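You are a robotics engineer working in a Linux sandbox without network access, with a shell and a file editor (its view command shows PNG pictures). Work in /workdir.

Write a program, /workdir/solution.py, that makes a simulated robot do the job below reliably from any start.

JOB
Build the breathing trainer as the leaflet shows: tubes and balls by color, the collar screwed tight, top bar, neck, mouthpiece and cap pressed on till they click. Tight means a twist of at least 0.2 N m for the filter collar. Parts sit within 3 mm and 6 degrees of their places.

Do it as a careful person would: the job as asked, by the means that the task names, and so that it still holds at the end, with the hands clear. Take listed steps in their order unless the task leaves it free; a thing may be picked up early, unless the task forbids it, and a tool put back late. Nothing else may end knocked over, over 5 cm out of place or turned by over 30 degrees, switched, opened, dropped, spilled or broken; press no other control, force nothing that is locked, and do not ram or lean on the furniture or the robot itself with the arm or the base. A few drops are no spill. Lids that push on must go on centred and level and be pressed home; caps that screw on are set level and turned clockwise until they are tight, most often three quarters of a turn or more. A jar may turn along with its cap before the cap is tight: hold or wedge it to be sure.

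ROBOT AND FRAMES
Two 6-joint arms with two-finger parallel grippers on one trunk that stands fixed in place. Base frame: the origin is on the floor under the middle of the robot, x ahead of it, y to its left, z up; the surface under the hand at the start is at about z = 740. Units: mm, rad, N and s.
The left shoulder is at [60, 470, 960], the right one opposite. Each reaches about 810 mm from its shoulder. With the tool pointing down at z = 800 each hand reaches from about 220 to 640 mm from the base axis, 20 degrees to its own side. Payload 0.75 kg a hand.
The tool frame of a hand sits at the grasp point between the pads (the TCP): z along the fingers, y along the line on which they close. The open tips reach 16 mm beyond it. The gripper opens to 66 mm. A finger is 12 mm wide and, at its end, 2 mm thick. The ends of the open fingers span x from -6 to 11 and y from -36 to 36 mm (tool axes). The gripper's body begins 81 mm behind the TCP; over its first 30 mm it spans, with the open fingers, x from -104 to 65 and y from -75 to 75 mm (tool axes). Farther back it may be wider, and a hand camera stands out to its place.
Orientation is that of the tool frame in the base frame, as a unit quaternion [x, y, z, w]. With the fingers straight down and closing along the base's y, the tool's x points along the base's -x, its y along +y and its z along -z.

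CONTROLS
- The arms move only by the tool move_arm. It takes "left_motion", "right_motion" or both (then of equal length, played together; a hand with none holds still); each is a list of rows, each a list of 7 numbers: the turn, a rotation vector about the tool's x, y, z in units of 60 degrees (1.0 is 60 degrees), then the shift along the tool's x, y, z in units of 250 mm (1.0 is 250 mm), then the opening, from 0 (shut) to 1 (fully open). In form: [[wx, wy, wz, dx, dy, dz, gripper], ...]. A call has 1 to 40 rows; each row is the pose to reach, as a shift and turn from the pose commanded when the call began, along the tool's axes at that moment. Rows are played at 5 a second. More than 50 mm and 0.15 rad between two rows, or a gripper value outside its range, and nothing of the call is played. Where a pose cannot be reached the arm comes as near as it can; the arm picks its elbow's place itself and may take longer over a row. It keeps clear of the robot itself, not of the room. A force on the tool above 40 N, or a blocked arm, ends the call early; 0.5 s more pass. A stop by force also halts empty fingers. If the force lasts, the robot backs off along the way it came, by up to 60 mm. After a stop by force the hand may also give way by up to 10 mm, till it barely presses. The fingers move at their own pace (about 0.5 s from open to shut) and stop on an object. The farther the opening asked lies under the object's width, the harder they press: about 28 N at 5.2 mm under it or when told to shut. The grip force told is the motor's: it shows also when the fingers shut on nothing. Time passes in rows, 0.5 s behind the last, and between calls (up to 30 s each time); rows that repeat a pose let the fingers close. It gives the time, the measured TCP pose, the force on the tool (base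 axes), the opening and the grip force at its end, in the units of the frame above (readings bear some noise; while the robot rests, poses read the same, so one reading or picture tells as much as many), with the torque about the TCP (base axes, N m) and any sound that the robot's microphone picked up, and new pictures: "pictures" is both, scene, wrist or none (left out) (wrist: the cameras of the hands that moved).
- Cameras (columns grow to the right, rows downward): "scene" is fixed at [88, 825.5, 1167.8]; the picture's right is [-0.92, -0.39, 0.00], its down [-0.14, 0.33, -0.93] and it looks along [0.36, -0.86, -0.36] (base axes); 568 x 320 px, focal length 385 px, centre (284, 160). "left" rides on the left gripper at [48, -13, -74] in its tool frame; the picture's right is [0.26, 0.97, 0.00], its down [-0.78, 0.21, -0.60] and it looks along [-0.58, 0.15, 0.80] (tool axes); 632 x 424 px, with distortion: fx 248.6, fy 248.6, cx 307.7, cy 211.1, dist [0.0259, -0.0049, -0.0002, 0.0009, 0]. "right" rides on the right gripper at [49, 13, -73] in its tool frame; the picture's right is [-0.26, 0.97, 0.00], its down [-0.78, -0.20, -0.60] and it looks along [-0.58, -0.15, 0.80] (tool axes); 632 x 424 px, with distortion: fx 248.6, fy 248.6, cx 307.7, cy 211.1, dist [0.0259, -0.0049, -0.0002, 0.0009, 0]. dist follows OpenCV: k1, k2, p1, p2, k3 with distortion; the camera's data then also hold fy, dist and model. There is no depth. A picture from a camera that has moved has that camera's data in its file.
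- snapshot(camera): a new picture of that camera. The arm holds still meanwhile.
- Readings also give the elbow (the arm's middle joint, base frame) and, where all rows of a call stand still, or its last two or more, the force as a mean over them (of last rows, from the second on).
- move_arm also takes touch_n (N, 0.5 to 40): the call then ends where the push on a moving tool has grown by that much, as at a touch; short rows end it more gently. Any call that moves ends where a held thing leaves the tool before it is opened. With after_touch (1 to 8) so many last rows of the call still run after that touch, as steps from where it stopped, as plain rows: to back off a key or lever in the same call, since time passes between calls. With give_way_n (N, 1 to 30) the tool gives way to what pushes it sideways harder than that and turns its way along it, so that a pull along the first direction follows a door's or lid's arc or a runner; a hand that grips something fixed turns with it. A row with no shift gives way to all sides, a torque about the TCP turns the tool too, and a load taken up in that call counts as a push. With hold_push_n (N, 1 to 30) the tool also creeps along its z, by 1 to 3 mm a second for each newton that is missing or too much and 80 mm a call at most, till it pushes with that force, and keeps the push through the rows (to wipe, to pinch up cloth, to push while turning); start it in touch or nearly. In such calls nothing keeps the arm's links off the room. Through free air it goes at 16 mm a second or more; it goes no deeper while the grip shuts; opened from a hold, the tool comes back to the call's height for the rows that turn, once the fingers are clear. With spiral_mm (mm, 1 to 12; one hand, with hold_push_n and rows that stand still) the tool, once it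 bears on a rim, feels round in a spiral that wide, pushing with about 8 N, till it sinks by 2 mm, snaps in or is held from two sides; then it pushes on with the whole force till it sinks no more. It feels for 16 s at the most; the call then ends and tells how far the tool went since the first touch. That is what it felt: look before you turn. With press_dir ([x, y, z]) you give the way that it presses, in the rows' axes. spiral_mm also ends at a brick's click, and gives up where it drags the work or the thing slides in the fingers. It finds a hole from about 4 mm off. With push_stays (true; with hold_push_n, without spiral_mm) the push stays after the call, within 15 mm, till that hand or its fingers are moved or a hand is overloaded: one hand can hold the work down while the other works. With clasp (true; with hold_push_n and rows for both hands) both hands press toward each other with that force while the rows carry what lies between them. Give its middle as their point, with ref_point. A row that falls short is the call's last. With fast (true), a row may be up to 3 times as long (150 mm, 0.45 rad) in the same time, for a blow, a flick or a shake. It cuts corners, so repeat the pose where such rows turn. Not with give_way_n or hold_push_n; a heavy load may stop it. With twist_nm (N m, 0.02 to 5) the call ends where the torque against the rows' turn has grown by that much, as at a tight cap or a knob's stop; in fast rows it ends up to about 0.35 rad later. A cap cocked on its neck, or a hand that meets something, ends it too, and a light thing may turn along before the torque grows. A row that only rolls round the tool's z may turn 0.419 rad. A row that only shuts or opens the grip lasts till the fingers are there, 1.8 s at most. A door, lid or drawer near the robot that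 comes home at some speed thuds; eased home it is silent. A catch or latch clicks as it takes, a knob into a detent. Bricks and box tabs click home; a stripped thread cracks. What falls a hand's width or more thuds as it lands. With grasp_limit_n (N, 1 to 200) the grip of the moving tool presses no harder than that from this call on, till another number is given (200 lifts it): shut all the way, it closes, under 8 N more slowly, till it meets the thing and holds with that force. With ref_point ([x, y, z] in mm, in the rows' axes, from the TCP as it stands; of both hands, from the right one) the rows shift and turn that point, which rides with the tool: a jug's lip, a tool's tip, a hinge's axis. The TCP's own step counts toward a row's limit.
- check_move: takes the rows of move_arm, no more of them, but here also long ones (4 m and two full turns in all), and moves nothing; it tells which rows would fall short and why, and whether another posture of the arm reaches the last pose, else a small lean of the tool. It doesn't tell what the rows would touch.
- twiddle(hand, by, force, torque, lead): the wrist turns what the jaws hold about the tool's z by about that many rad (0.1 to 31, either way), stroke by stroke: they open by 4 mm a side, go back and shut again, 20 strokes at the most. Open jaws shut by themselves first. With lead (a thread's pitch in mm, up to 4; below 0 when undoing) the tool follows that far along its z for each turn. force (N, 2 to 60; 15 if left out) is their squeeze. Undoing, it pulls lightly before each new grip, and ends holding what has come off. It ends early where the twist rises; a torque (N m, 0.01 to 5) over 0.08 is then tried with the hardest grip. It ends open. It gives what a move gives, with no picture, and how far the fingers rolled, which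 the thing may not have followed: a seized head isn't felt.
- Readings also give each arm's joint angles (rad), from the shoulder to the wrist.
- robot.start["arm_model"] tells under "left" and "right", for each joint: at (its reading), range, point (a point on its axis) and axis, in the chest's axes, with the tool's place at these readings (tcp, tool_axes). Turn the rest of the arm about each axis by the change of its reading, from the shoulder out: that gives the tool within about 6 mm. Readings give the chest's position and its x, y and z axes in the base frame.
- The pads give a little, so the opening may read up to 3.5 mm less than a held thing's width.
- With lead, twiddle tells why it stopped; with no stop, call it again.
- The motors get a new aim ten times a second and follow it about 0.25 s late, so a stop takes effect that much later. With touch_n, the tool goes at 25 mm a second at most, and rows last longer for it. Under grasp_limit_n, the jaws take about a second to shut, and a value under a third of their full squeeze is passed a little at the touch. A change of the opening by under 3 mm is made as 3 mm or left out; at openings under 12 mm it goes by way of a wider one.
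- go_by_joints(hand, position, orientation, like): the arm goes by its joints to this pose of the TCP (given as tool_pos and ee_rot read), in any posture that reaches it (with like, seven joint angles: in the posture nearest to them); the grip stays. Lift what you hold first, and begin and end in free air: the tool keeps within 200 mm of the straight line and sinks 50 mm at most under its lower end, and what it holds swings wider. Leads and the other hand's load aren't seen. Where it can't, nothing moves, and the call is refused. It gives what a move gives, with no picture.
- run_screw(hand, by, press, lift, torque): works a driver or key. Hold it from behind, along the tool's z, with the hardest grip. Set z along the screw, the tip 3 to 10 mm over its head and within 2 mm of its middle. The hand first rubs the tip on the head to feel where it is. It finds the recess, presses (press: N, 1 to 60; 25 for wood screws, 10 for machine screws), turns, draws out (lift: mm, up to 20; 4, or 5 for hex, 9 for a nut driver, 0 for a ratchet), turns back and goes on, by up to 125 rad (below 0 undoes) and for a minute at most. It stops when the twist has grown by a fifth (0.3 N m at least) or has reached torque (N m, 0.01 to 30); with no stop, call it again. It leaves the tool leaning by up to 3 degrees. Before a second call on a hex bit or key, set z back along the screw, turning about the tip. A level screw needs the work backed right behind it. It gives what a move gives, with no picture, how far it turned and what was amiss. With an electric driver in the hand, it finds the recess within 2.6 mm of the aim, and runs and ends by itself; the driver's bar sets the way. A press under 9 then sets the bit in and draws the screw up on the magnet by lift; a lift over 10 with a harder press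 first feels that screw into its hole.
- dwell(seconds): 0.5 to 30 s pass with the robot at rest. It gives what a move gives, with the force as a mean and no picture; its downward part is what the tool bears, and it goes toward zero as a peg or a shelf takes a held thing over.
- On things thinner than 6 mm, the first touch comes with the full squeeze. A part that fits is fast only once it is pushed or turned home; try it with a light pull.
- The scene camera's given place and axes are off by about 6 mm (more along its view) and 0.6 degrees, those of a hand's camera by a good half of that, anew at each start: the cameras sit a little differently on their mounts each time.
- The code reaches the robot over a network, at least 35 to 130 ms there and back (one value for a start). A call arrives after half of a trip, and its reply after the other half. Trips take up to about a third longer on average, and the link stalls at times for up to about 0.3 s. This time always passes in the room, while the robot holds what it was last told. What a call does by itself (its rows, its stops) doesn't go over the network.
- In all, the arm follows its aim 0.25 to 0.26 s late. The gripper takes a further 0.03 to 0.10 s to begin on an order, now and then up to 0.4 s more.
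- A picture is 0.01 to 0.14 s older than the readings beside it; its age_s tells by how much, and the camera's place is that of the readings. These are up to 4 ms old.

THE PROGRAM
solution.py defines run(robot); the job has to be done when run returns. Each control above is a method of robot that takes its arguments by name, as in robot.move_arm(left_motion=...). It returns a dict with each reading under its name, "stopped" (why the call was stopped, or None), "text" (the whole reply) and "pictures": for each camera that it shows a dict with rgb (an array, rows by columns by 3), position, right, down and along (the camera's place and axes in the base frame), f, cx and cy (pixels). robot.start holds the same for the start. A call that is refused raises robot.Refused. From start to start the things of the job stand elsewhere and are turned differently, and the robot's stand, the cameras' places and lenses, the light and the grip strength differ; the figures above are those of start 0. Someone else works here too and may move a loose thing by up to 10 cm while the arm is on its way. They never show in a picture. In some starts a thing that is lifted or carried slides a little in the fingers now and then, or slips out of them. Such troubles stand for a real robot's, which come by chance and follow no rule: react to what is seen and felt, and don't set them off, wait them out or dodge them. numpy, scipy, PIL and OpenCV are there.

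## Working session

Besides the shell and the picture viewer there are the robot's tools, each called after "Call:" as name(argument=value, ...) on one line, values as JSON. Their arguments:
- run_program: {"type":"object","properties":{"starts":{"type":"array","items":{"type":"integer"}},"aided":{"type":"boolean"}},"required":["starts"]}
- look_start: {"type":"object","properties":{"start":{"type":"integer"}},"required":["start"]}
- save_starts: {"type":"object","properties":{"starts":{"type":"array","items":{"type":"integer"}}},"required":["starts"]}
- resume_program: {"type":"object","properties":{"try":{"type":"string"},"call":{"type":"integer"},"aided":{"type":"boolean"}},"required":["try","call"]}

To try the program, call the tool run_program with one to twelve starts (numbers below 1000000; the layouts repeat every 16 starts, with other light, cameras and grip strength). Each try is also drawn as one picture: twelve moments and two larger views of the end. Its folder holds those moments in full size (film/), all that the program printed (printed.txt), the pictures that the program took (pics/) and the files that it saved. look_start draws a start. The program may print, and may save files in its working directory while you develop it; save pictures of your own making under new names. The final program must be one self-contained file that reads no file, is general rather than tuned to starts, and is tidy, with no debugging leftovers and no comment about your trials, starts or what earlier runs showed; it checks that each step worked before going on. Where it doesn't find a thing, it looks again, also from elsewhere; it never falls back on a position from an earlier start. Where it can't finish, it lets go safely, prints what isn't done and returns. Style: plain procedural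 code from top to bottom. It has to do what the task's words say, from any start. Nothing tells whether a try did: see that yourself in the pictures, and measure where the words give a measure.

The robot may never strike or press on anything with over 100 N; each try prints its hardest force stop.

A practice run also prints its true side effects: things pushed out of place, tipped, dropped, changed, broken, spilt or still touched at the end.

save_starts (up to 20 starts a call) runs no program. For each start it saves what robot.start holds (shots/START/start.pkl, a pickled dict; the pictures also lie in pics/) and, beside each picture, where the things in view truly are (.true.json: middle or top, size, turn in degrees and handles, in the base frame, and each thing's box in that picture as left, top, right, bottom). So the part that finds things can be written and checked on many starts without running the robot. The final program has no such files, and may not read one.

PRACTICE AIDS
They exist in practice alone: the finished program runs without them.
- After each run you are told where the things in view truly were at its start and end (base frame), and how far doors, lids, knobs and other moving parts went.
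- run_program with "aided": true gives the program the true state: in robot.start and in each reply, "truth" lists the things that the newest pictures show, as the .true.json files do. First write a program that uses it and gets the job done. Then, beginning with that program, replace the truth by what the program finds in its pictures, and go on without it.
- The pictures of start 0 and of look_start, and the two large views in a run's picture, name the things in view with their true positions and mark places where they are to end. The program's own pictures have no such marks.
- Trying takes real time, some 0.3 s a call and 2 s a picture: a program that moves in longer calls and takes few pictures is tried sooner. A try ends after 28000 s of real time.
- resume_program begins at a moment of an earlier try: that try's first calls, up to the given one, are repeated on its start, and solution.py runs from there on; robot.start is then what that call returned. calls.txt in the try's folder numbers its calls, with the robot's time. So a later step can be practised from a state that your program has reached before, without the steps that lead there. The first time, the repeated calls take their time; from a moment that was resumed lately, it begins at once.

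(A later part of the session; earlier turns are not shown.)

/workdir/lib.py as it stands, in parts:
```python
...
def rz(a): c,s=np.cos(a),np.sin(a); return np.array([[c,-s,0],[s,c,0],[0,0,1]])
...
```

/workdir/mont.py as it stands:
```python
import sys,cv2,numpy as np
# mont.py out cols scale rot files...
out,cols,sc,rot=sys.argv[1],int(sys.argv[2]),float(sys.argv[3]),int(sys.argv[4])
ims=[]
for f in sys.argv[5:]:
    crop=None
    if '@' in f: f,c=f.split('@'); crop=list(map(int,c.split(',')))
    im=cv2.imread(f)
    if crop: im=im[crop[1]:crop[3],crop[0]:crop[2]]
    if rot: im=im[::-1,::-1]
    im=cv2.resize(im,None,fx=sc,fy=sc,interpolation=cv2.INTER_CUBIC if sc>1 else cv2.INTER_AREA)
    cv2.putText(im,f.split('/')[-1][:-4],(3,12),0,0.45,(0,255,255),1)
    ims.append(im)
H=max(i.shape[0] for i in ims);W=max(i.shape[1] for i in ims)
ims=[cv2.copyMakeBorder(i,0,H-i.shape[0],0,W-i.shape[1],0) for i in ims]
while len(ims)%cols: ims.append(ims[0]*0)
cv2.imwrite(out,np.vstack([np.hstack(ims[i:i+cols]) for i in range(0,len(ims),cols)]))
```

Call:
run_program(starts=[2,4,11], aided=true)

```text
start 2: the program ran to its end; ended at 77 s after 33 calls; force stops 0; side effects: none; picture: runs/004_start2/film.png
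truly, at the start (base frame, mm): trainer base middle [363.0, -49.0, 808.0], turned -17.0 degrees; red banded tube middle [492.0, 190.0, 798.0], turned 145.0 degrees; red float ball middle [398.0, 146.0, 758.0], turned 155.0 degrees; yellow banded tube middle [472.0, 106.0, 798.0], turned 171.0 degrees; yellow float ball middle [439.0, 363.0, 752.0], turned -103.0 degrees; green banded tube middle [445.0, 245.0, 798.0], turned -90.0 degrees; green float ball middle [365.0, 190.0, 760.0], turned -90.0 degrees; pleated filter middle [355.0, -410.0, 753.0], turned -64.0 degrees; top bar middle [290.0, 185.0, 757.0], turned -90.0 degrees; filter collar middle [494.0, -204.0, 765.0], turned 12.0 degrees; ribbed neck middle [378.0, -327.0, 758.0], turned 55.0 degrees; mouthpiece middle [387.0, -197.0, 758.0], turned -42.0 degrees; dust cap middle [286.0, -239.0, 755.0], turned 22.0 degrees; trainer board middle [370.0, -20.0, 745.0], turned -90.0 degrees; trainer leaflet middle [698.0, -28.0, 873.0], turned -87.0 degrees
truly, at the end (base frame, mm): trainer base middle [363.0, -49.0, 808.0], turned -17.0 degrees; red banded tube middle [492.0, 190.0, 798.0], turned 145.0 degrees; red float ball middle [398.0, 146.0, 758.0], turned 155.0 degrees; yellow banded tube middle [472.0, 106.0, 798.0], turned 171.0 degrees; yellow float ball middle [439.0, 363.0, 752.0], turned -103.0 degrees; green banded tube middle [445.0, 245.0, 798.0], turned -90.0 degrees; green float ball middle [365.0, 190.0, 760.0], turned -90.0 degrees; pleated filter middle [355.0, -410.0, 753.0], turned -64.0 degrees; top bar middle [290.0, 185.0, 757.0], turned -90.0 degrees; filter collar middle [494.0, -204.0, 765.0], turned 12.0 degrees; ribbed neck middle [378.0, -327.0, 758.0], turned 55.0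 degrees; mouthpiece middle [387.0, -197.0, 758.0], turned -42.0 degrees; dust cap middle [286.0, -239.0, 755.0], turned 22.0 degrees; trainer board middle [370.0, -20.0, 745.0], turned -90.0 degrees
 None
51.4 go right [ 386.7 -322.   820. ] err [-96.9  55.7 -10.9] [ 13.3 -24.2   0.2] F [-0.2, 1.2, -2.6] open 66.0 None
time_s: 51.4
left_tool_pos: [326.9, 330.3, 1019.7]
left_ee_rot: [0.0, 1.0, -0.007, -0.004]
left_force: [0.7, -0.3, -0.1]
left_ft_torque: [-0.01, -0.02, -0.01]
left_opening: 66.0
left_finger_force: 0.1
left_joint angles: [0.471, -0.18, 0.0, 1.906, 0.016, 1.417, 0.469]
left_elbow: [65.0, 468.1, 1266.1]
right_tool_pos: [289.8, -266.3, 809.1]
right_ee_rot: [-0.253, 0.938, 0.057, 0.232]
right_force: [-0.2, 1.2, -2.6]
right_ft_torque: [-0.14, -0.16, -0.07]
right_opening: 66.0
right_finger_force: 0.1
right_joint angles: [0.819, 0.079, 0.0, 2.597, -1.548, 0.143, 1.805]
right_elbow: [117.0, -409.1, 1254.0]
right hand out of reach, approached as far as the arm can: row 2 (row 2: the arm can't take that pose from this posture; short by 18.0 mm and 0.087 rad)
right joints allow a turn about the tool's z of: [1.222, -4.887]
chest position: [-0.2, 0.1, 959.9]
chest axes: [[1.0, 0.0, 0.0], [0.0, 1.0, 0.0], [0.0, 0.0, 1.0]]
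UNREACH right [ 360.3 -337.2  810. ]
UNREACH right [ 363.7 -405.   820. ]
UNREACH right [ 337.3 -420.2  810. ]
UNREACH right [ 330. -300. 1000.]
UNREACH left [368.  -57.7 910. ]
54.4 go left [334.8  -0.2 910. ] err [-0.   2.3 -0.5] [0.  0.  0.1] F [-3.6, 4.8, 0.5] open 66.0 None
56.5 go left [319.9 -33.3 910. ] err [1.4 0.7 1.3] [-0.2 -0.2  0.4] F [-3.1, 7.8, 0.2] open 66.0 None
59.9 go left [369.1 -14.5 910. ] err [-1.   0.9  1.3] [-0.  -0.3  0.2] F [-5.6, 7.5, -1.9] open 66.0 None
63.1 go left [330. 250. 950.] err [ 1.8 -2.5 -2.7] [-0.3  0.3 -0.4] F [4.9, -4.4, -1.3] open 66.0 None
65.1 go left [475.7 199.4 906.8] err [-2.4 -0.9  0.1] [-0.4  1.   0.2] F [-5.1, 4.1, -0.1] open 66.0 None
66.6 go left [444.5 217.5 893.8] err [-0.1  0.4 -6.5] [-0.3  1.1  0.2] F [4.8, -3.8, -2.2] open 66.0 None
68.2 go left [455.7 115.4 906.8] err [-1.9  0.6  1.6] [-0.2  0.2 -0.1] F [-5.7, 6.1, -0.9] open 66.0 None
69.8 go left [424.5 133.5 893.8] err [ 0.9  0.1 -6.6] [0.5 0.8 0.1] F [5.1, -5.8, -2.5] open 66.0 None
71.6 go left [428.7 254.4 906.8] err [-2.1 -0.6 -8.4] [-0.1  1.4  0.3] F [0.1, 0.1, -3.9] open 66.0 None
73.2 go left [397.5 272.5 893.8] err [ 0.6  0.3 -2.8] [-0.3  0.6  0.2] F [5.5, -2.5, -1.8] open 66.0 None
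75.2 go left [273.7 194.4 890. ] err [0.9 1.4 0.6] [-0.4 -0.4 -0.1] F [-2.8, 4.7, -0.5] open 66.0 None
76.7 go left [242.5 212.5 890. ] err [ 3.  -1.7  1. ] [-0.2 -0.3  0.4] F [0.9, -4.2, -0.4] open 66.0 None
real 135.83140540122986

start 4: the program ran to its end; ended at 79 s after 33 calls; force stops 0; side effects: none; picture: runs/004_start4/film.png
truly, at the start (base frame, mm): trainer base middle [337.0, 24.0, 807.0], turned -21.0 degrees; red banded tube middle [612.0, 203.0, 792.0], turned 159.0 degrees; red float ball middle [441.0, 171.0, 758.0], turned -49.0 degrees; yellow banded tube middle [622.0, 146.0, 755.0], turned 86.0 degrees; yellow float ball middle [428.0, 339.0, 758.0], turned -134.0 degrees; green banded tube middle [619.0, 290.0, 755.0], turned -87.0 degrees; green float ball middle [450.0, 243.0, 758.0], turned 167.0 degrees; pleated filter middle [575.0, -284.0, 751.0], turned -100.0 degrees; top bar middle [340.0, 235.0, 757.0], turned -90.0 degrees; filter collar middle [557.0, -161.0, 763.0], turned -8.0 degrees; ribbed neck middle [541.0, -352.0, 752.0], turned 142.0 degrees; mouthpiece middle [444.0, -124.0, 758.0], turned -62.0 degrees; dust cap middle [387.0, -214.0, 755.0], turned -43.0 degrees; trainer board middle [420.0, 30.0, 745.0], turned -90.0 degrees
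truly, at the end (base frame, mm): trainer base middle [337.0, 24.0, 807.0], turned -21.0 degrees; red banded tube middle [612.0, 203.0, 792.0], turned 159.0 degrees; red float ball middle [441.0, 171.0, 758.0], turned -49.0 degrees; yellow banded tube middle [622.0, 146.0, 755.0], turned 86.0 degrees; yellow float ball middle [428.0, 339.0, 758.0], turned -134.0 degrees; green banded tube middle [619.0, 290.0, 755.0], turned -87.0 degrees; green float ball middle [450.0, 243.0, 758.0], turned 167.0 degrees; pleated filter middle [575.0, -284.0, 751.0], turned -100.0 degrees; top bar middle [340.0, 235.0, 757.0], turned -90.0 degrees; filter collar middle [603.0, -195.0, 759.0], turned -11.0 degrees; ribbed neck middle [541.0, -352.0, 752.0], turned 142.0 degrees; mouthpiece middle [444.0, -124.0, 758.0], turned -62.0 degrees; dust cap middle [387.0, -214.0, 755.0], turned -43.0 degrees; trainer board middle [420.0, 30.0, 745.0], turned -90.0 degrees
ime_s: 49.9
left_tool_pos: [329.4, 330.5, 1018.8]
left_ee_rot: [-0.001, 1.0, -0.004, -0.002]
left_force: [0.4, -1.0, -0.9]
left_ft_torque: [-0.01, 0.0, 0.05]
left_opening: 65.9
left_finger_force: 0.0
left_joint angles: [0.473, -0.171, 0.0, 1.901, 0.009, 1.414, 0.473]
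left_elbow: [66.9, 467.1, 1266.2]
right_tool_pos: [374.0, -222.3, 808.1]
right_ee_rot: [-0.244, 0.936, 0.065, 0.246]
right_force: [3.4, 3.2, -3.2]
right_ft_torque: [-0.1, 0.05, -0.11]
right_opening: 65.9
right_finger_force: 0.0
right_joint angles: [0.717, 0.274, 0.0, 2.286, -0.918, 0.124, 1.094]
right_elbow: [164.1, -379.0, 1232.8]
right hand out of reach, approached as far as the arm can: row 6 (row 6: the arm can't take that pose from this posture; short by 4.0 mm and 0.087 rad)
right joints allow a turn about the tool's z of: [1.92, -4.363]
chest position: [-0.2, -0.0, 959.9]
chest axes: [[1.0, 0.0, 0.0], [0.0, 1.0, 0.0], [0.0, 0.0, 1.0]]
UNREACH right [ 549.7 -347.   820. ]
UNREACH right [ 523.3 -362.2  810. ]
UNREACH right [ 583.7 -279.   820. ]
UNREACH right [ 557.3 -294.2  810. ]
UNREACH right [ 330. -300. 1000.]
53.0 go left [342.   15.3 910. ] err [0.6 0.5 1.1] [-0.1  0.1  0.3] F [-5.7, 10.2, -2.3] open 65.9 None
55.0 go left [308.8  72.8 910. ] err [-1.2 -0.6 -4.5] [ 0.6  0.3 -0.2] F [4.1, -6.2, -1.4] open 65.9 None
57.2 go left [293.9  39.7 910. ] err [0.4 2.4 1.1] [ 0.  -0.1  0.1] F [-2.1, 6.4, -0.4] open 65.9 None
60.7 go left [343.1  58.5 910. ] err [-1.1  1.2  0.4] [ 0.2  0.  -0.1] F [-6.1, 6.2, -1.0] open 65.9 None
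63.9 go left [330. 250. 950.] err [ 0.8 -3.3 -2.5] [-0.2  0.1 -0.4] F [4.8, -5.3, 0.1] open 65.9 None
66.6 go left [595.7 212.4 900.8] err [-1.6 -0.5 -2. ] [-0.3  0.6  0.2] F [-11.5, 5.1, -1.7] open 65.9 None
68.2 go left [564.5 230.5 890. ] err [ -1.7  -1.5 -11.8] [ 0.2  1.3 -0.1] F [8.0, -3.9, -2.7] open 65.9 None
69.9 go left [605.7 155.4 890. ] err [-0.3 -1.1 -1.5] [-0.2  0.4  0. ] F [-14.5, 7.6, -2.3] open 65.9 None
71.5 go left [574.5 173.5 890. ] err [ -2.4  -1.6 -12.7] [0.3 1.6 0. ] F [8.8, -5.3, -1.5] open 65.9 None
73.4 go left [602.7 299.4 890. ] err [-3.6 -0.4 -0.3] [-0.4  0.5  0.3] F [-9.4, 2.8, -0.1] open 65.9 None
75.1 go left [571.5 317.5 890. ] err [ -2.2  -3.8 -10.1] [-0.3  1.5 -0.2] F [9.3, -1.0, -1.9] open 65.9 None
77.7 go left [323.7 244.4 890. ] err [ 1.4 -1.4 -1.2] [-0.1  0.2  0.2] F [3.8, -2.7, -1.0] open 65.9 None
79.4 go left [292.5 262.5 890. ] err [ 1.5 -1.3  1.4] [-0.3  0.   0.4] F [3.9, -4.0, -0.4] open 65.9 None
real 137.8156611919403

start 11: the program ran to its end; ended at 68 s after 28 calls; force stops 0; side effects: none; picture: runs/004_start11/film.png
truly, at the start (base frame, mm): trainer base middle [469.0, -48.0, 806.0], turned -5.0 degrees; red banded tube middle [539.0, 198.0, 792.0], turned 152.0 degrees; red float ball middle [365.0, 135.0, 760.0], turned -90.0 degrees; yellow banded tube middle [491.0, 123.0, 798.0], turned -35.0 degrees; yellow float ball middle [379.0, 375.0, 752.0], turned 90.0 degrees; green banded tube middle [457.0, 223.0, 798.0], turned -64.0 degrees; green float ball middle [345.0, 178.0, 758.0], turned 126.0 degrees; pleated filter middle [282.0, -353.0, 751.0], turned 178.0 degrees; top bar middle [290.0, 185.0, 757.0], turned -90.0 degrees; filter collar middle [463.0, -185.0,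 765.0], turned -116.0 degrees; ribbed neck middle [360.0, -290.0, 782.0], turned -90.0 degrees; mouthpiece middle [345.0, -163.0, 758.0], turned -74.0 degrees; dust cap middle [277.0, -260.0, 755.0], turned 158.0 degrees; trainer board middle [370.0, -20.0, 745.0], turned -90.0 degrees; trainer leaflet middle [704.0, -26.0, 873.0], turned -90.0 degrees
truly, at the end (base frame, mm): trainer base middle [469.0, -48.0, 806.0], turned -5.0 degrees; red banded tube middle [539.0, 198.0, 792.0], turned 152.0 degrees; red float ball middle [365.0, 135.0, 760.0], turned -90.0 degrees; yellow banded tube middle [491.0, 123.0, 798.0], turned -35.0 degrees; yellow float ball middle [379.0, 375.0, 752.0], turned 90.0 degrees; green banded tube middle [457.0, 223.0, 798.0], turned -64.0 degrees; green float ball middle [345.0, 178.0, 758.0], turned 126.0 degrees; pleated filter middle [282.0, -353.0, 751.0], turned 178.0 degrees; top bar middle [290.0, 185.0, 757.0], turned -90.0 degrees; filter collar middle [463.0, -185.0, 765.0], turned -116.0 degrees; ribbed neck middle [360.0, -290.0, 782.0], turned -90.0 degrees; mouthpiece middle [345.0, -163.0, 758.0], turned -74.0 degrees; dust cap middle [277.0, -260.0, 755.0], turned 158.0 degrees; trainer board middle [370.0, -20.0, 745.0], turned -90.0 degrees
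810. ] err [5.  3.4 4.3] [ 0.5 -0.4 -0.2] F [2.2, 0.9, 2.7] open 66.0 None
45.8 go right [ 368.7 -285.   832. ] err [-89.    9.4 -19.9] [ 13.2 -24.4   0.3] F [-0.8, 1.2, -1.4] open 66.0 None
time_s: 45.8
left_tool_pos: [328.2, 329.7, 1018.3]
left_ee_rot: [-0.002, 1.0, -0.003, -0.004]
left_force: [1.0, -0.5, 0.0]
left_ft_torque: [-0.03, -0.04, 0.0]
left_opening: 66.0
left_finger_force: 0.0
left_joint angles: [0.475, -0.173, 0.0, 1.902, 0.01, 1.417, 0.475]
left_elbow: [67.1, 467.0, 1266.0]
right_tool_pos: [279.7, -275.6, 812.1]
right_ee_rot: [-0.254, 0.937, 0.056, 0.233]
right_force: [-0.8, 1.2, -1.4]
right_ft_torque: [-0.12, -0.12, -0.05]
right_opening: 66.0
right_finger_force: 0.1
right_joint angles: [0.826, 0.037, 0.0, 2.642, -1.562, 0.148, 1.82]
right_elbow: [108.0, -418.1, 1257.9]
right hand out of reach, approached as far as the arm can: row 2 (row 2: the arm can't take that pose from this posture; short by 15.0 mm and 0.087 rad)
right joints allow a turn about the tool's z of: [1.222, -4.887]
chest position: [0.1, 0.1, 959.9]
chest axes: [[1.0, 0.0, 0.0], [0.0, 1.0, 0.0], [0.0, 0.0, 1.0]]
UNREACH right [ 342.3 -300.2  828.7]
UNREACH right [ 290.7 -348.   820. ]
UNREACH right [ 264.3 -363.2  810. ]
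UNREACH right [ 330. -300. 1000.]
UNREACH left [474.  -56.7 910. ]
49.0 go left [440.8   0.8 910. ] err [-0.7  1.1 -1.1] [0.3 0.6 0.3] F [-5.8, 7.9, 0.6] open 66.0 None
51.2 go left [425.9 -32.3 910. ] err [0.7 0.6 1.9] [-0.   0.3  0. ] F [-6.6, 10.7, -1.8] open 66.0 None
UNREACH left [475.1 -13.5 910. ]
54.0 go left [330. 250. 950.] err [-0.6 -2.  -2.6] [-0.3  0.2 -0. ] F [4.7, -4.8, -0.3] open 66.0 None
56.2 go left [522.7 207.4 900.8] err [-4.5 -0.9 -0.6] [-0.1  0.5  0.1] F [-7.6, 3.7, -0.2] open 66.0 None
57.9 go left [491.5 225.5 890. ] err [-1.5 -2.8 -7. ] [ 0.   0.9 -0.2] F [6.8, -3.9, -2.5] open 66.0 None
59.5 go left [474.7 132.4 906.8] err [-2.4 -0.5  1.5] [-0.3  0.3  0. ] F [-6.3, 6.5, -1.0] open 66.0 None
61.1 go left [443.5 150.5 893.8] err [ 0.5 -0.3 -6.2] [0.2 0.9 0.5] F [6.6, -5.2, -2.0] open 66.0 None
62.7 go left [440.7 232.4 906.8] err [-3.   0.9 -7.8] [ 0.3  1.1 -0.2] F [-0.3, 0.2, -3.8] open 66.0 None
64.3 go left [409.5 250.5 893.8] err [ 1.4  0.2 -2.9] [-0.2  0.8 -0. ] F [6.0, -3.2, -1.4] open 66.0 None
66.3 go left [273.7 194.4 890. ] err [-0.5  3.9 -3.6] [ 0.3  0.3 -0.3] F [-0.6, 0.3, -4.4] open 66.0 None
67.9 go left [242.5 212.5 890. ] err [ 2.8 -0.3  1.4] [ 0.2 -0.5  0.3] F [1.7, -5.5, -1.0] open 66.0 None
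real 116.26140475273132
```

```bash
ls /workdir/runs
```

```text
002_start0
003_start0
004_start11
004_start2
004_start4
```

```bash
cd /workdir; ls runs/004_start2/pics/*.png | xargs -n1 basename | tr '\n' ' '; python3 mont.py v/a.png 3 1 0 $(ls runs/004_start2/pics/*_right.png | grep -v 000_ | head -12 | sed 's/$/@0,0,632,300/')
```

```text
000_left.png 000_right.png 000_scene.png 003_right.png 005_right.png 006_right.png 007_right.png 009_right.png 010_right.png 012_right.png 013_right.png 015_right.png 016_right.png 018_right.png 021_right.png 022_right.png 023_right.png 025_right.png 026_right.png 028_right.png 029_right.png 030_left.png 032_left.png 033_left.png 036_left.png 038_left.png 039_left.png 040_left.png 041_left.png 043_left.png 044_left.png 045_left.png 
```

View /workdir/v/a.png

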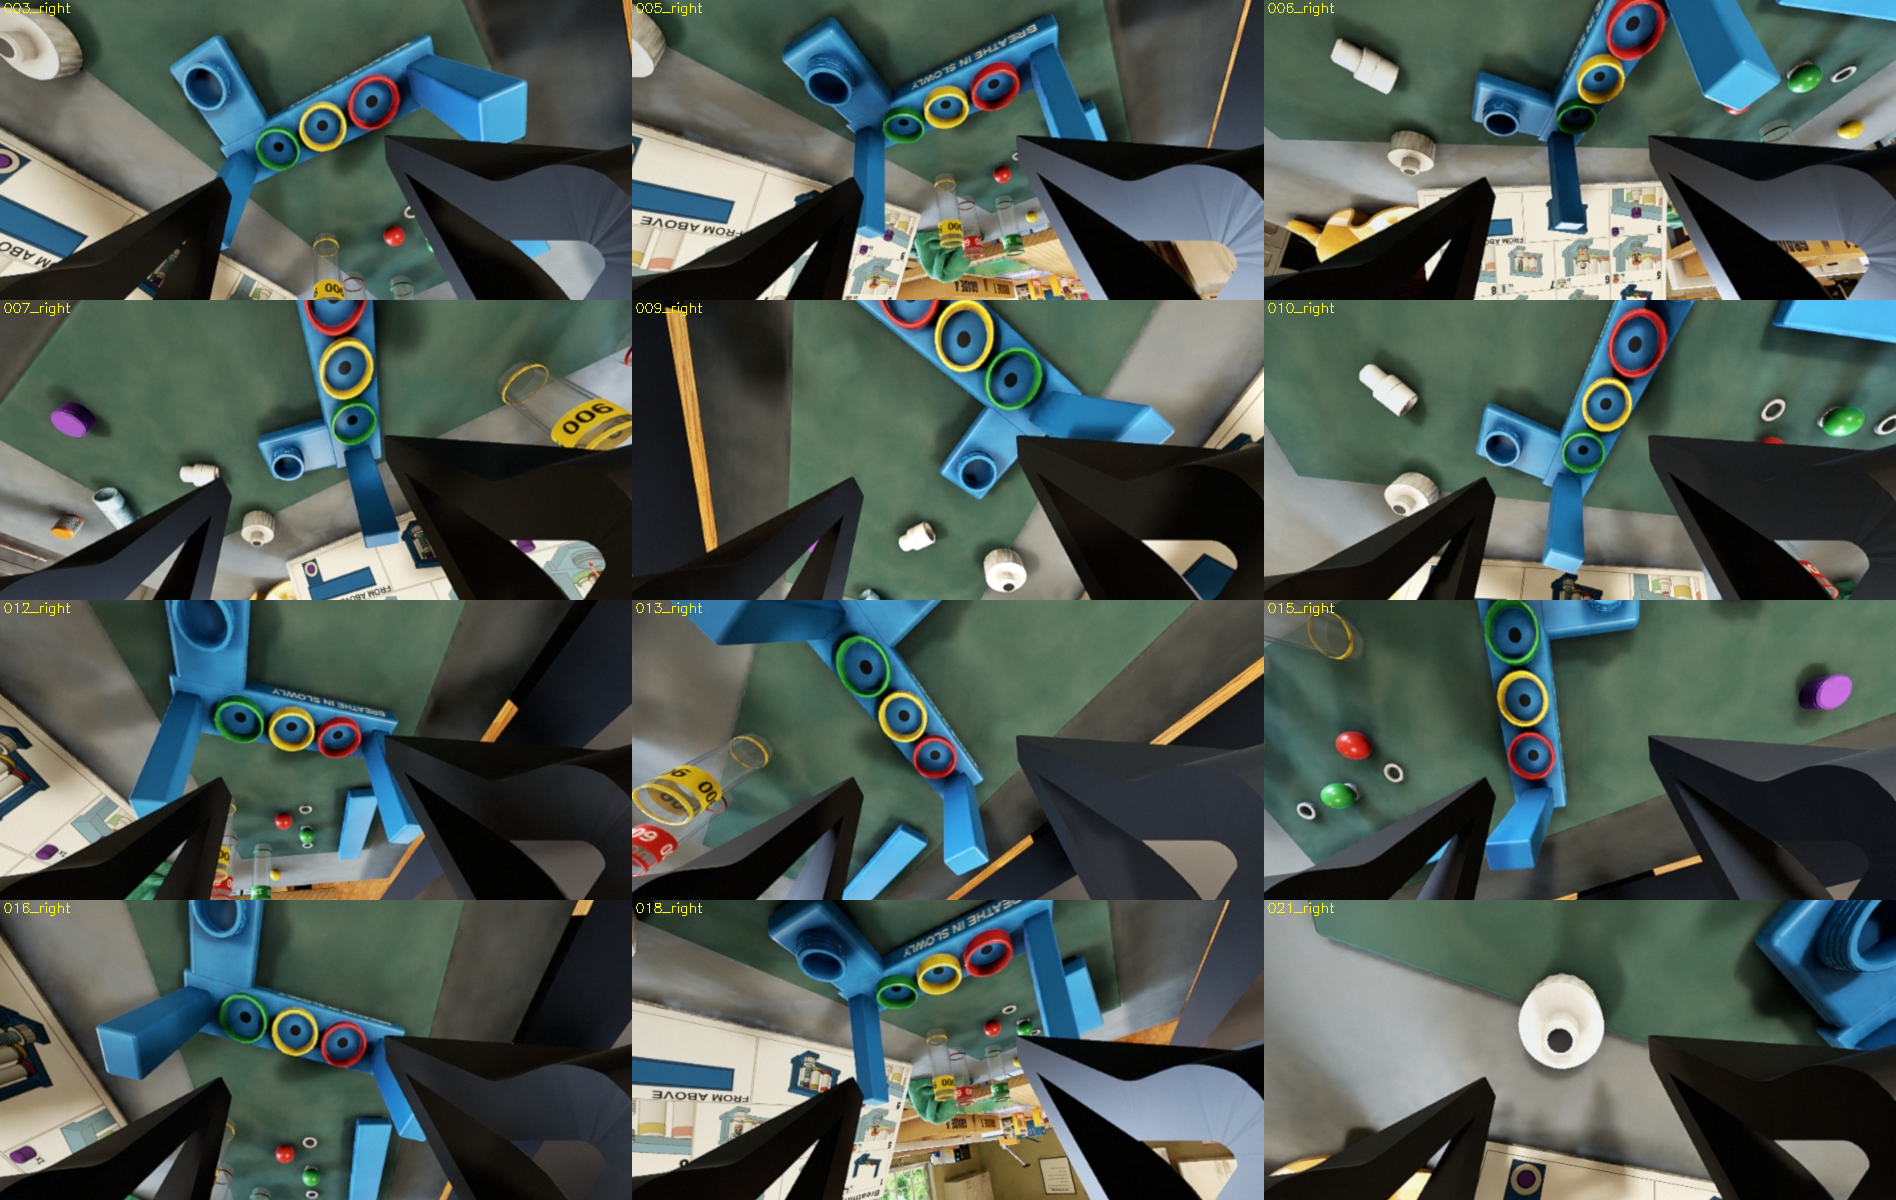

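```bash
cd /workdir; python3 mont.py v/a.png 6 1.5 1 $(for s in 2 4 11; do ls runs/004_start$s/pics/*_right.png | tail -8 | head -7 | tail -6| sed 's/$/@200,20,430,230/'; done); python3 mont.py v/b.png 4 1.2 1 $(for s in 2 4 11; do ls runs/004_start$s/pics/*_left.png | tail -8 | awk 'NR==2||NR==3||NR==6||NR==8' | sed 's/$/@110,0,510,250/'; done)
```

```text
(no output)
```

View /workdir/v/a.png

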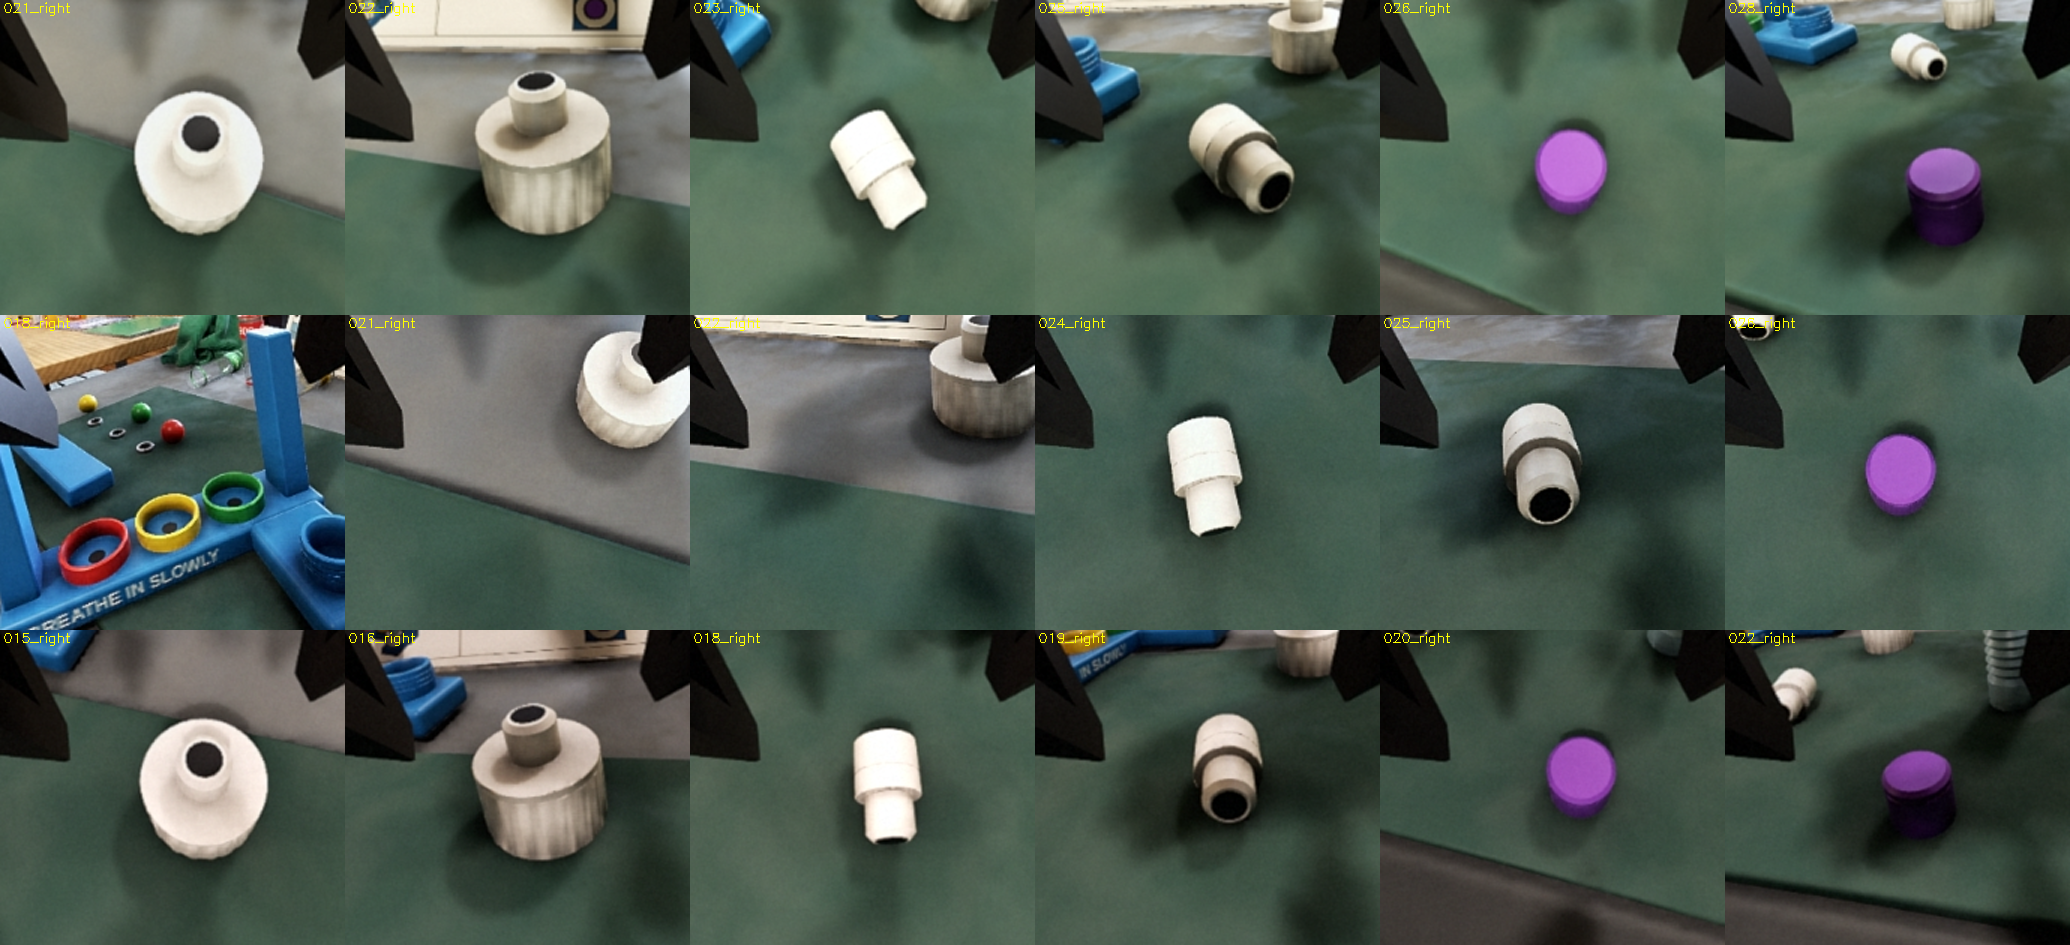

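View /workdir/v/b.png

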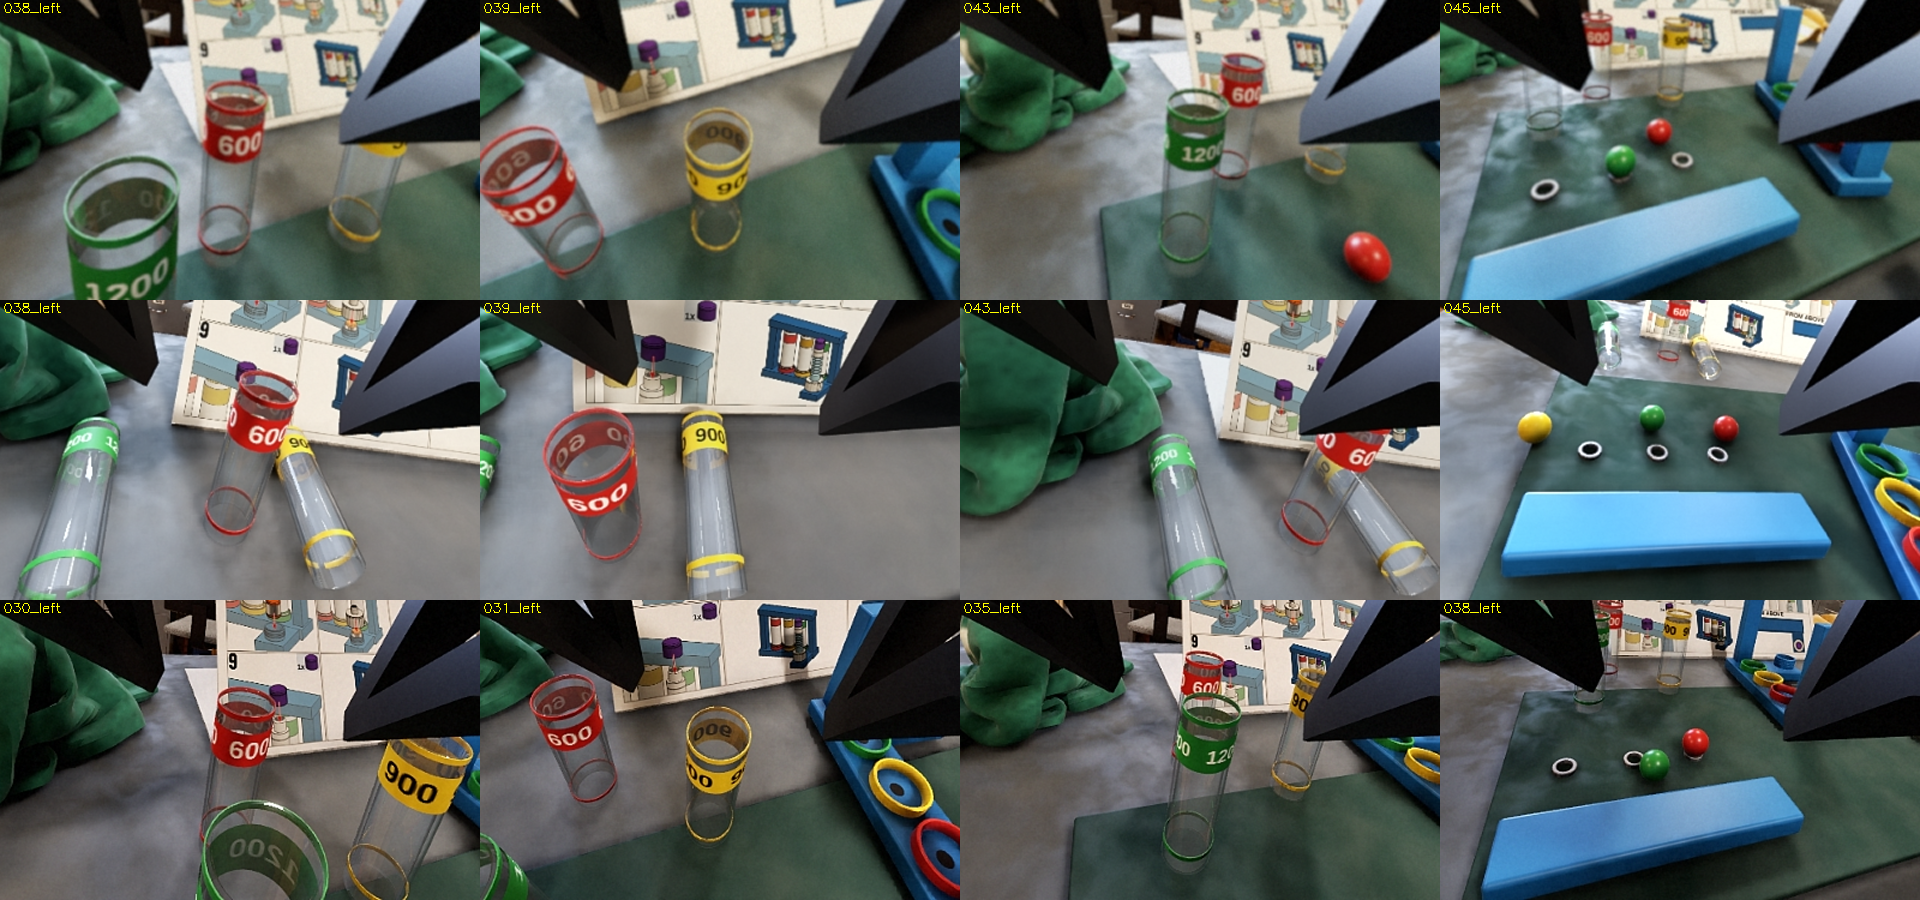

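```bash
cd /workdir; cat > vis0.py <<'EOF'
from lib import *
def cam_of(pic):
    return np.array(pic['position'],float),np.array([pic['right'],pic['down'],pic['along']],float).T
def ortho(R):
    u,_,v=np.linalg.svd(R); return u@v
def proj(pic,Pc):
    x=Pc[...,0]/Pc[...,2]; y=Pc[...,1]/Pc[...,2]
    if 'dist' in pic:
        k1,k2,p1,p2,k3=pic['dist']; r=x*x+y*y; f=1+k1*r+k2*r*r
        x,y=x*f+2*p1*x*y+p2*(r+2*x*x),y*f+p1*(r+2*y*y)+2*p2*x*y
    return np.stack([x*pic['f']+pic['cx'],y*pic.get('fy',pic['f'])+pic['cy']],-1)
EOF
python3 - <<'EOF'
from vis0 import *
L=pickle.load(open('runs/004_start4/log.pkl','rb'))
for i,e in enumerate(L):
    print(i,e['tag'],list(e['pictures']) if e.get('pictures') else None,end='; ')
print(L[3]['truth'][0])
ims=[cv2.resize(L[i]['pictures'][h]['rgb'][:260,120:560,::-1],None,fx=2.3,fy=2.3,interpolation=cv2.INTER_CUBIC) for i,h in((3,'right'),(4,'right'),(21,'left'),(22,'left'))]
cv2.imwrite('v/a.png',np.vstack([np.hstack(ims[:2]),np.hstack(ims[2:])]))
EOF
```

```text
0 start ['scene', 'right', 'left']; 1 left None; 2 right None; 3 right ['right']; 4 right ['right']; 5 right ['right']; 6 right ['right']; 7 right ['right']; 8 right ['right']; 9 right ['right']; 10 right ['right']; 11 right ['right']; 12 right ['right']; 13 right ['right']; 14 right None; 15 right ['right']; 16 right ['right']; 17 right ['right']; 18 right ['right']; 19 right ['right']; 20 right ['right']; 21 left ['left']; 22 left ['left']; 23 left ['left']; 24 left ['left']; 25 left None; 26 left ['left']; 27 left ['left']; 28 left ['left']; 29 left ['left']; 30 left ['left']; 31 left ['left']; 32 left ['left']; 33 left ['left']; {'name': 'trainer base', 'centre': [337.0, 24.0, 807.0], 'size': [190.0, 116.0, 125.0], 'yaw': -21.0, 'tilt': 1, 'foot_top_z': [742.0, 872.0]}
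```

View /workdir/v/a.png

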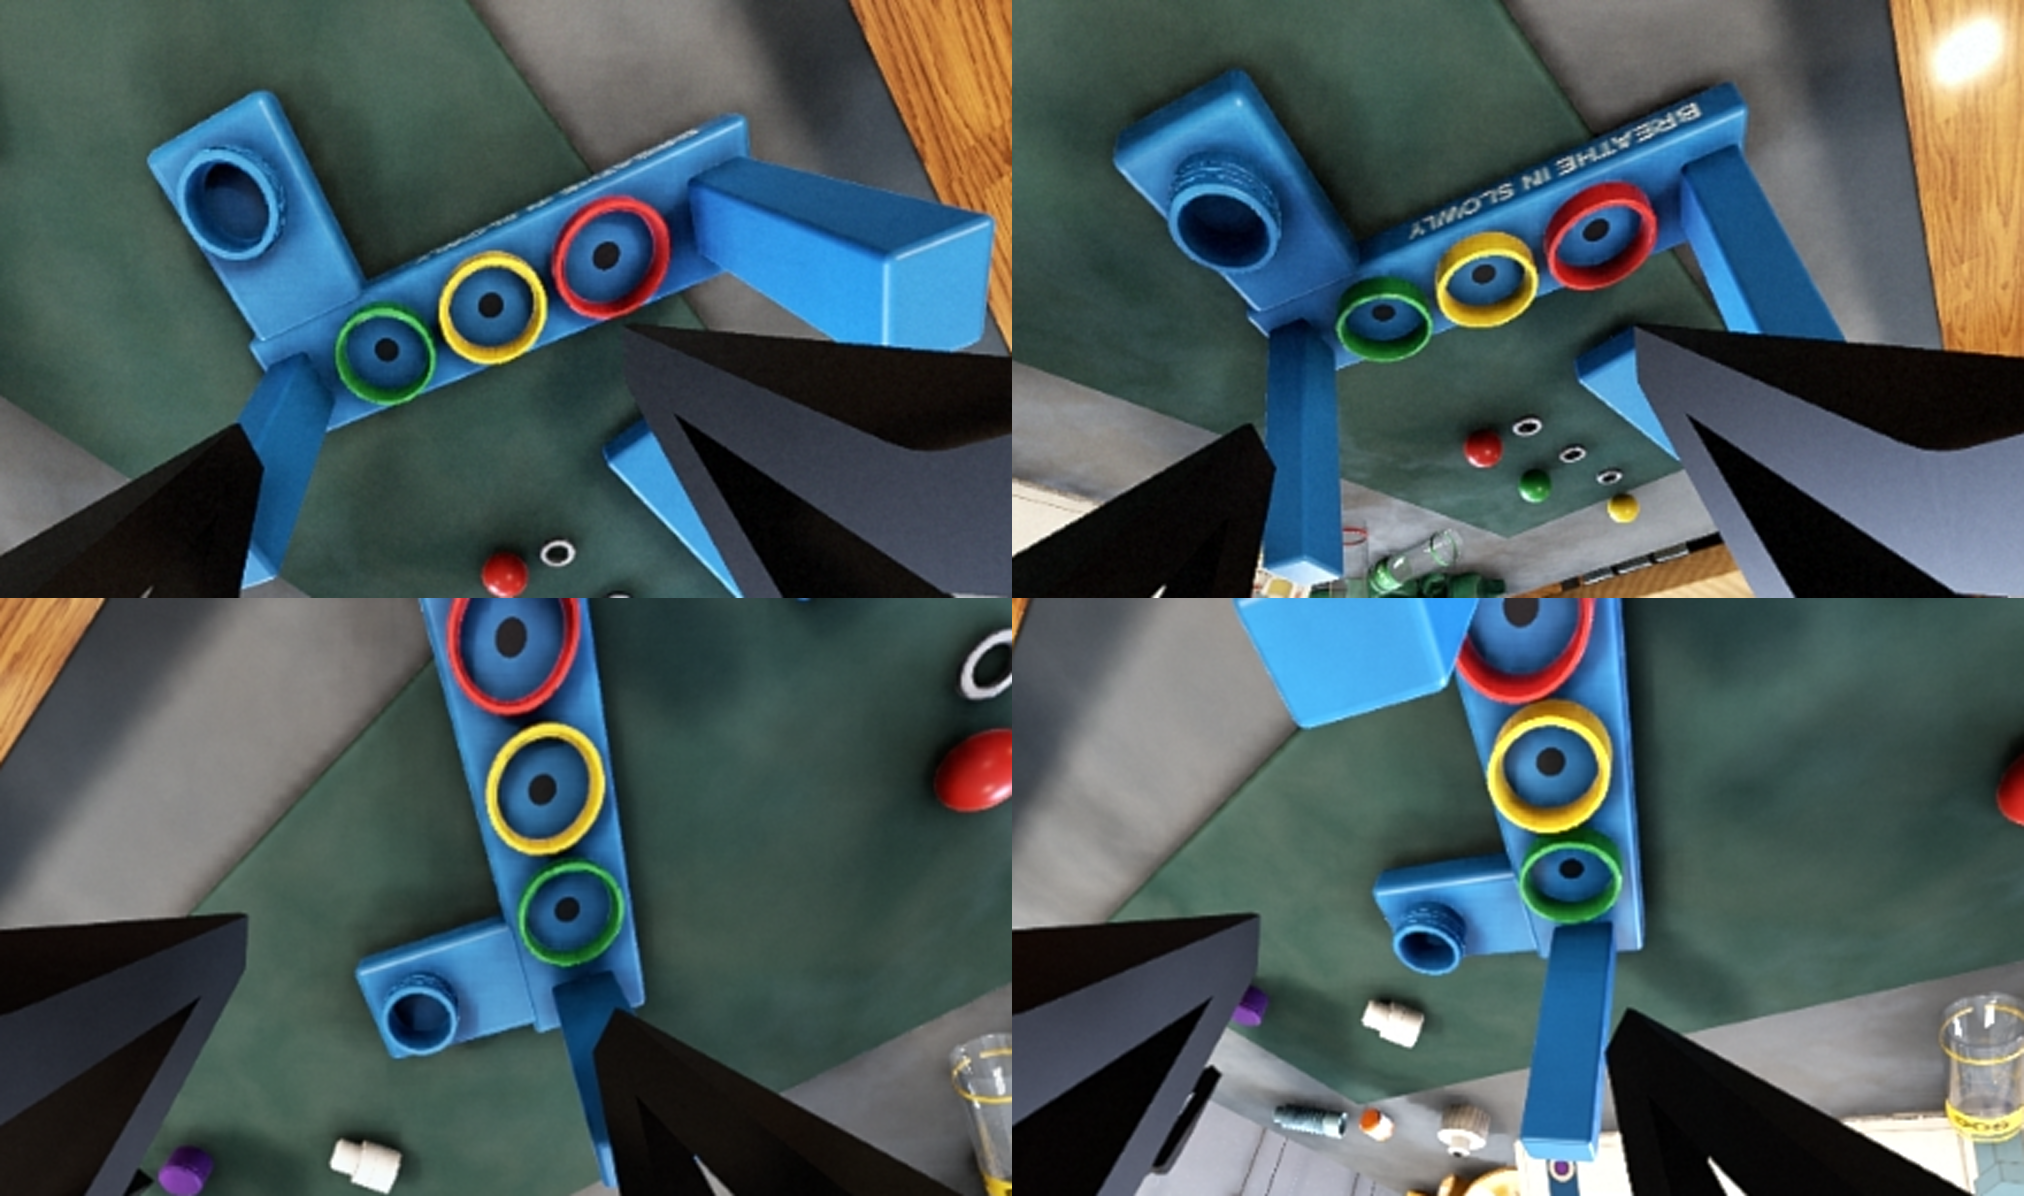

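```bash
cd /workdir; cat > ba0.py <<'EOF'
from vis0 import *
from scipy.optimize import least_squares
L=pickle.load(open('runs/004_start4/log.pkl','rb'))
names=dict(pitch=43,zb=16,zr=26,w=22,ax0=40,ax1=90,sx=65,sy=-68,zs=34,px0=72,px1=90,pw=13)
def pts(g):
    P={}
    for i,c in enumerate('ryg'): P['d'+c]=[(i-1)*g['pitch'],0,g['zb']]; P['t'+c]=[(i-1)*g['pitch'],0,g['zr']]
    ye=g['w']-116
    P['ao']=[g['ax1'],ye,g['zb']];P['ai']=[g['ax0'],ye,g['zb']];P['aib']=[g['ax0'],ye,0];P['ji']=[g['ax0'],-g['w'],g['zb']];P['jo']=[g['ax1'],-g['w'],g['zb']]
    for a,sa in(('+',1),('-',-1)):
        for b,sb in(('+',1),('-',-1)):
            P['b'+a+b]=[95*sa,g['w']*sb,g['zb']]; P['B'+a+b]=[95*sa,g['w']*sb,0]
            P['r'+a+b]=[-g['px0'] if sa>0 else -g['px1'],g['pw']*sb,125];P['R'+a+b]=P['r'+a+b][:2]+[g['zb']]
            P['g'+a+b]=[g['px1'] if sa>0 else g['px0'],g['pw']*sb,125]
    P['s']=[g['sx'],g['sy'],g['zs']]
    return P
obs=[(3,'right',(0,0),{'dg':(386,349),'dy':(490,305),'dr':(605,255),'ao':(146,157),'ai':(266,90),'ji':(362,287),'jo':(258,340),'b+-':(250,345),'b--':(744,119),'r+-':(887,258),'r--':(991,214),'R+-':(692,185),'R--':(740,158),'s':(229,203),'tg':(385,356),'ty':(493,311),'tr':(611,260)}),
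(4,'right',(1012,0),{'dg':(1383,312),'dy':(1484,273),'dr':(1597,229),'ao':(1113,160),'ai':(1238,102),'aib':(1235,68),'b--':(1746,113),'B--':(1729,83),'s':(1225,226),'tg':(1385,327),'ty':(1488,289),'tr':(1601,244),'g--':(1302,560),'g+-':(1263,574),'g-+':(1342,572)}),
(21,'left',(0,598),{'dr':(511,636),'dy':(541,789),'dg':(567,909),'ai':(358,978),'ao':(391,1058),'b+-':(538,1030),'b++':(644,1003),'s':(420,1020),'ty':(545,789),'tg':(571,914)}),
(22,'left',(1012,598),{'dy':(1550,761),'dg':(1571,868),'ai':(1374,892),'s':(1427,948),'ty':(1550,776),'tg':(1571,881),'r+-':(1302,727),'r++':(1445,683),'g--':(1523,1138),'g-+':(1593,1143),'b++':(1642,947)})]
Rb=rz(-21*D); tb=np.array([337,24,807])-Rb@[0,-36,62.5]
def res(x):
    g=dict(zip(names,x)); P=pts(g); r=[]
    for k,(i,h,o,ob) in enumerate(obs):
        pic=L[i]['pictures'][h]; c,R=cam_of(pic); d=x[len(names)+6*k:][:6]
        R=Rot.from_rotvec(d[3:]*D).as_matrix()@ortho(R); c=c+d[:3]
        X=np.array([P[n] for n in ob])@Rb.T+tb
        uv=(np.array(list(ob.values()))-o+.5)/2.3-.5+[120,0]
        r.append((proj(pic,(X-c)@R)-uv).ravel())
    return np.concatenate(r)
s=least_squares(res,np.r_[list(names.values()),np.zeros(24)],loss='soft_l1')
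print({k:round(v,1) for k,v in zip(names,s.x)}); print(s.x[len(names):].reshape(-1,6)); print(np.std(s.fun),np.abs(s.fun).max())
EOF
python3 ba0.py
```

```text
{'pitch': np.float64(45.2), 'zb': np.float64(16.9), 'zr': np.float64(25.0), 'w': np.float64(23.3), 'ax0': np.float64(44.4), 'ax1': np.float64(90.6), 'sx': np.float64(67.4), 'sy': np.float64(-70.0), 'zs': np.float64(30.9), 'px0': np.float64(76.3), 'px1': np.float64(92.7), 'pw': np.float64(12.5)}
[[ 6.   0.5  0.  -2.6  0.6  0.5]
 [ 1.9 -4.3 -5.2 -1.5 -0.1  1.1]
 [ 7.2 -0.8 11.   0.6  4.7  5. ]
 [ 3.2  5.8 11.3 -0.7  5.7  5.2]]
0.7908852398716062 3.064097853546798
```

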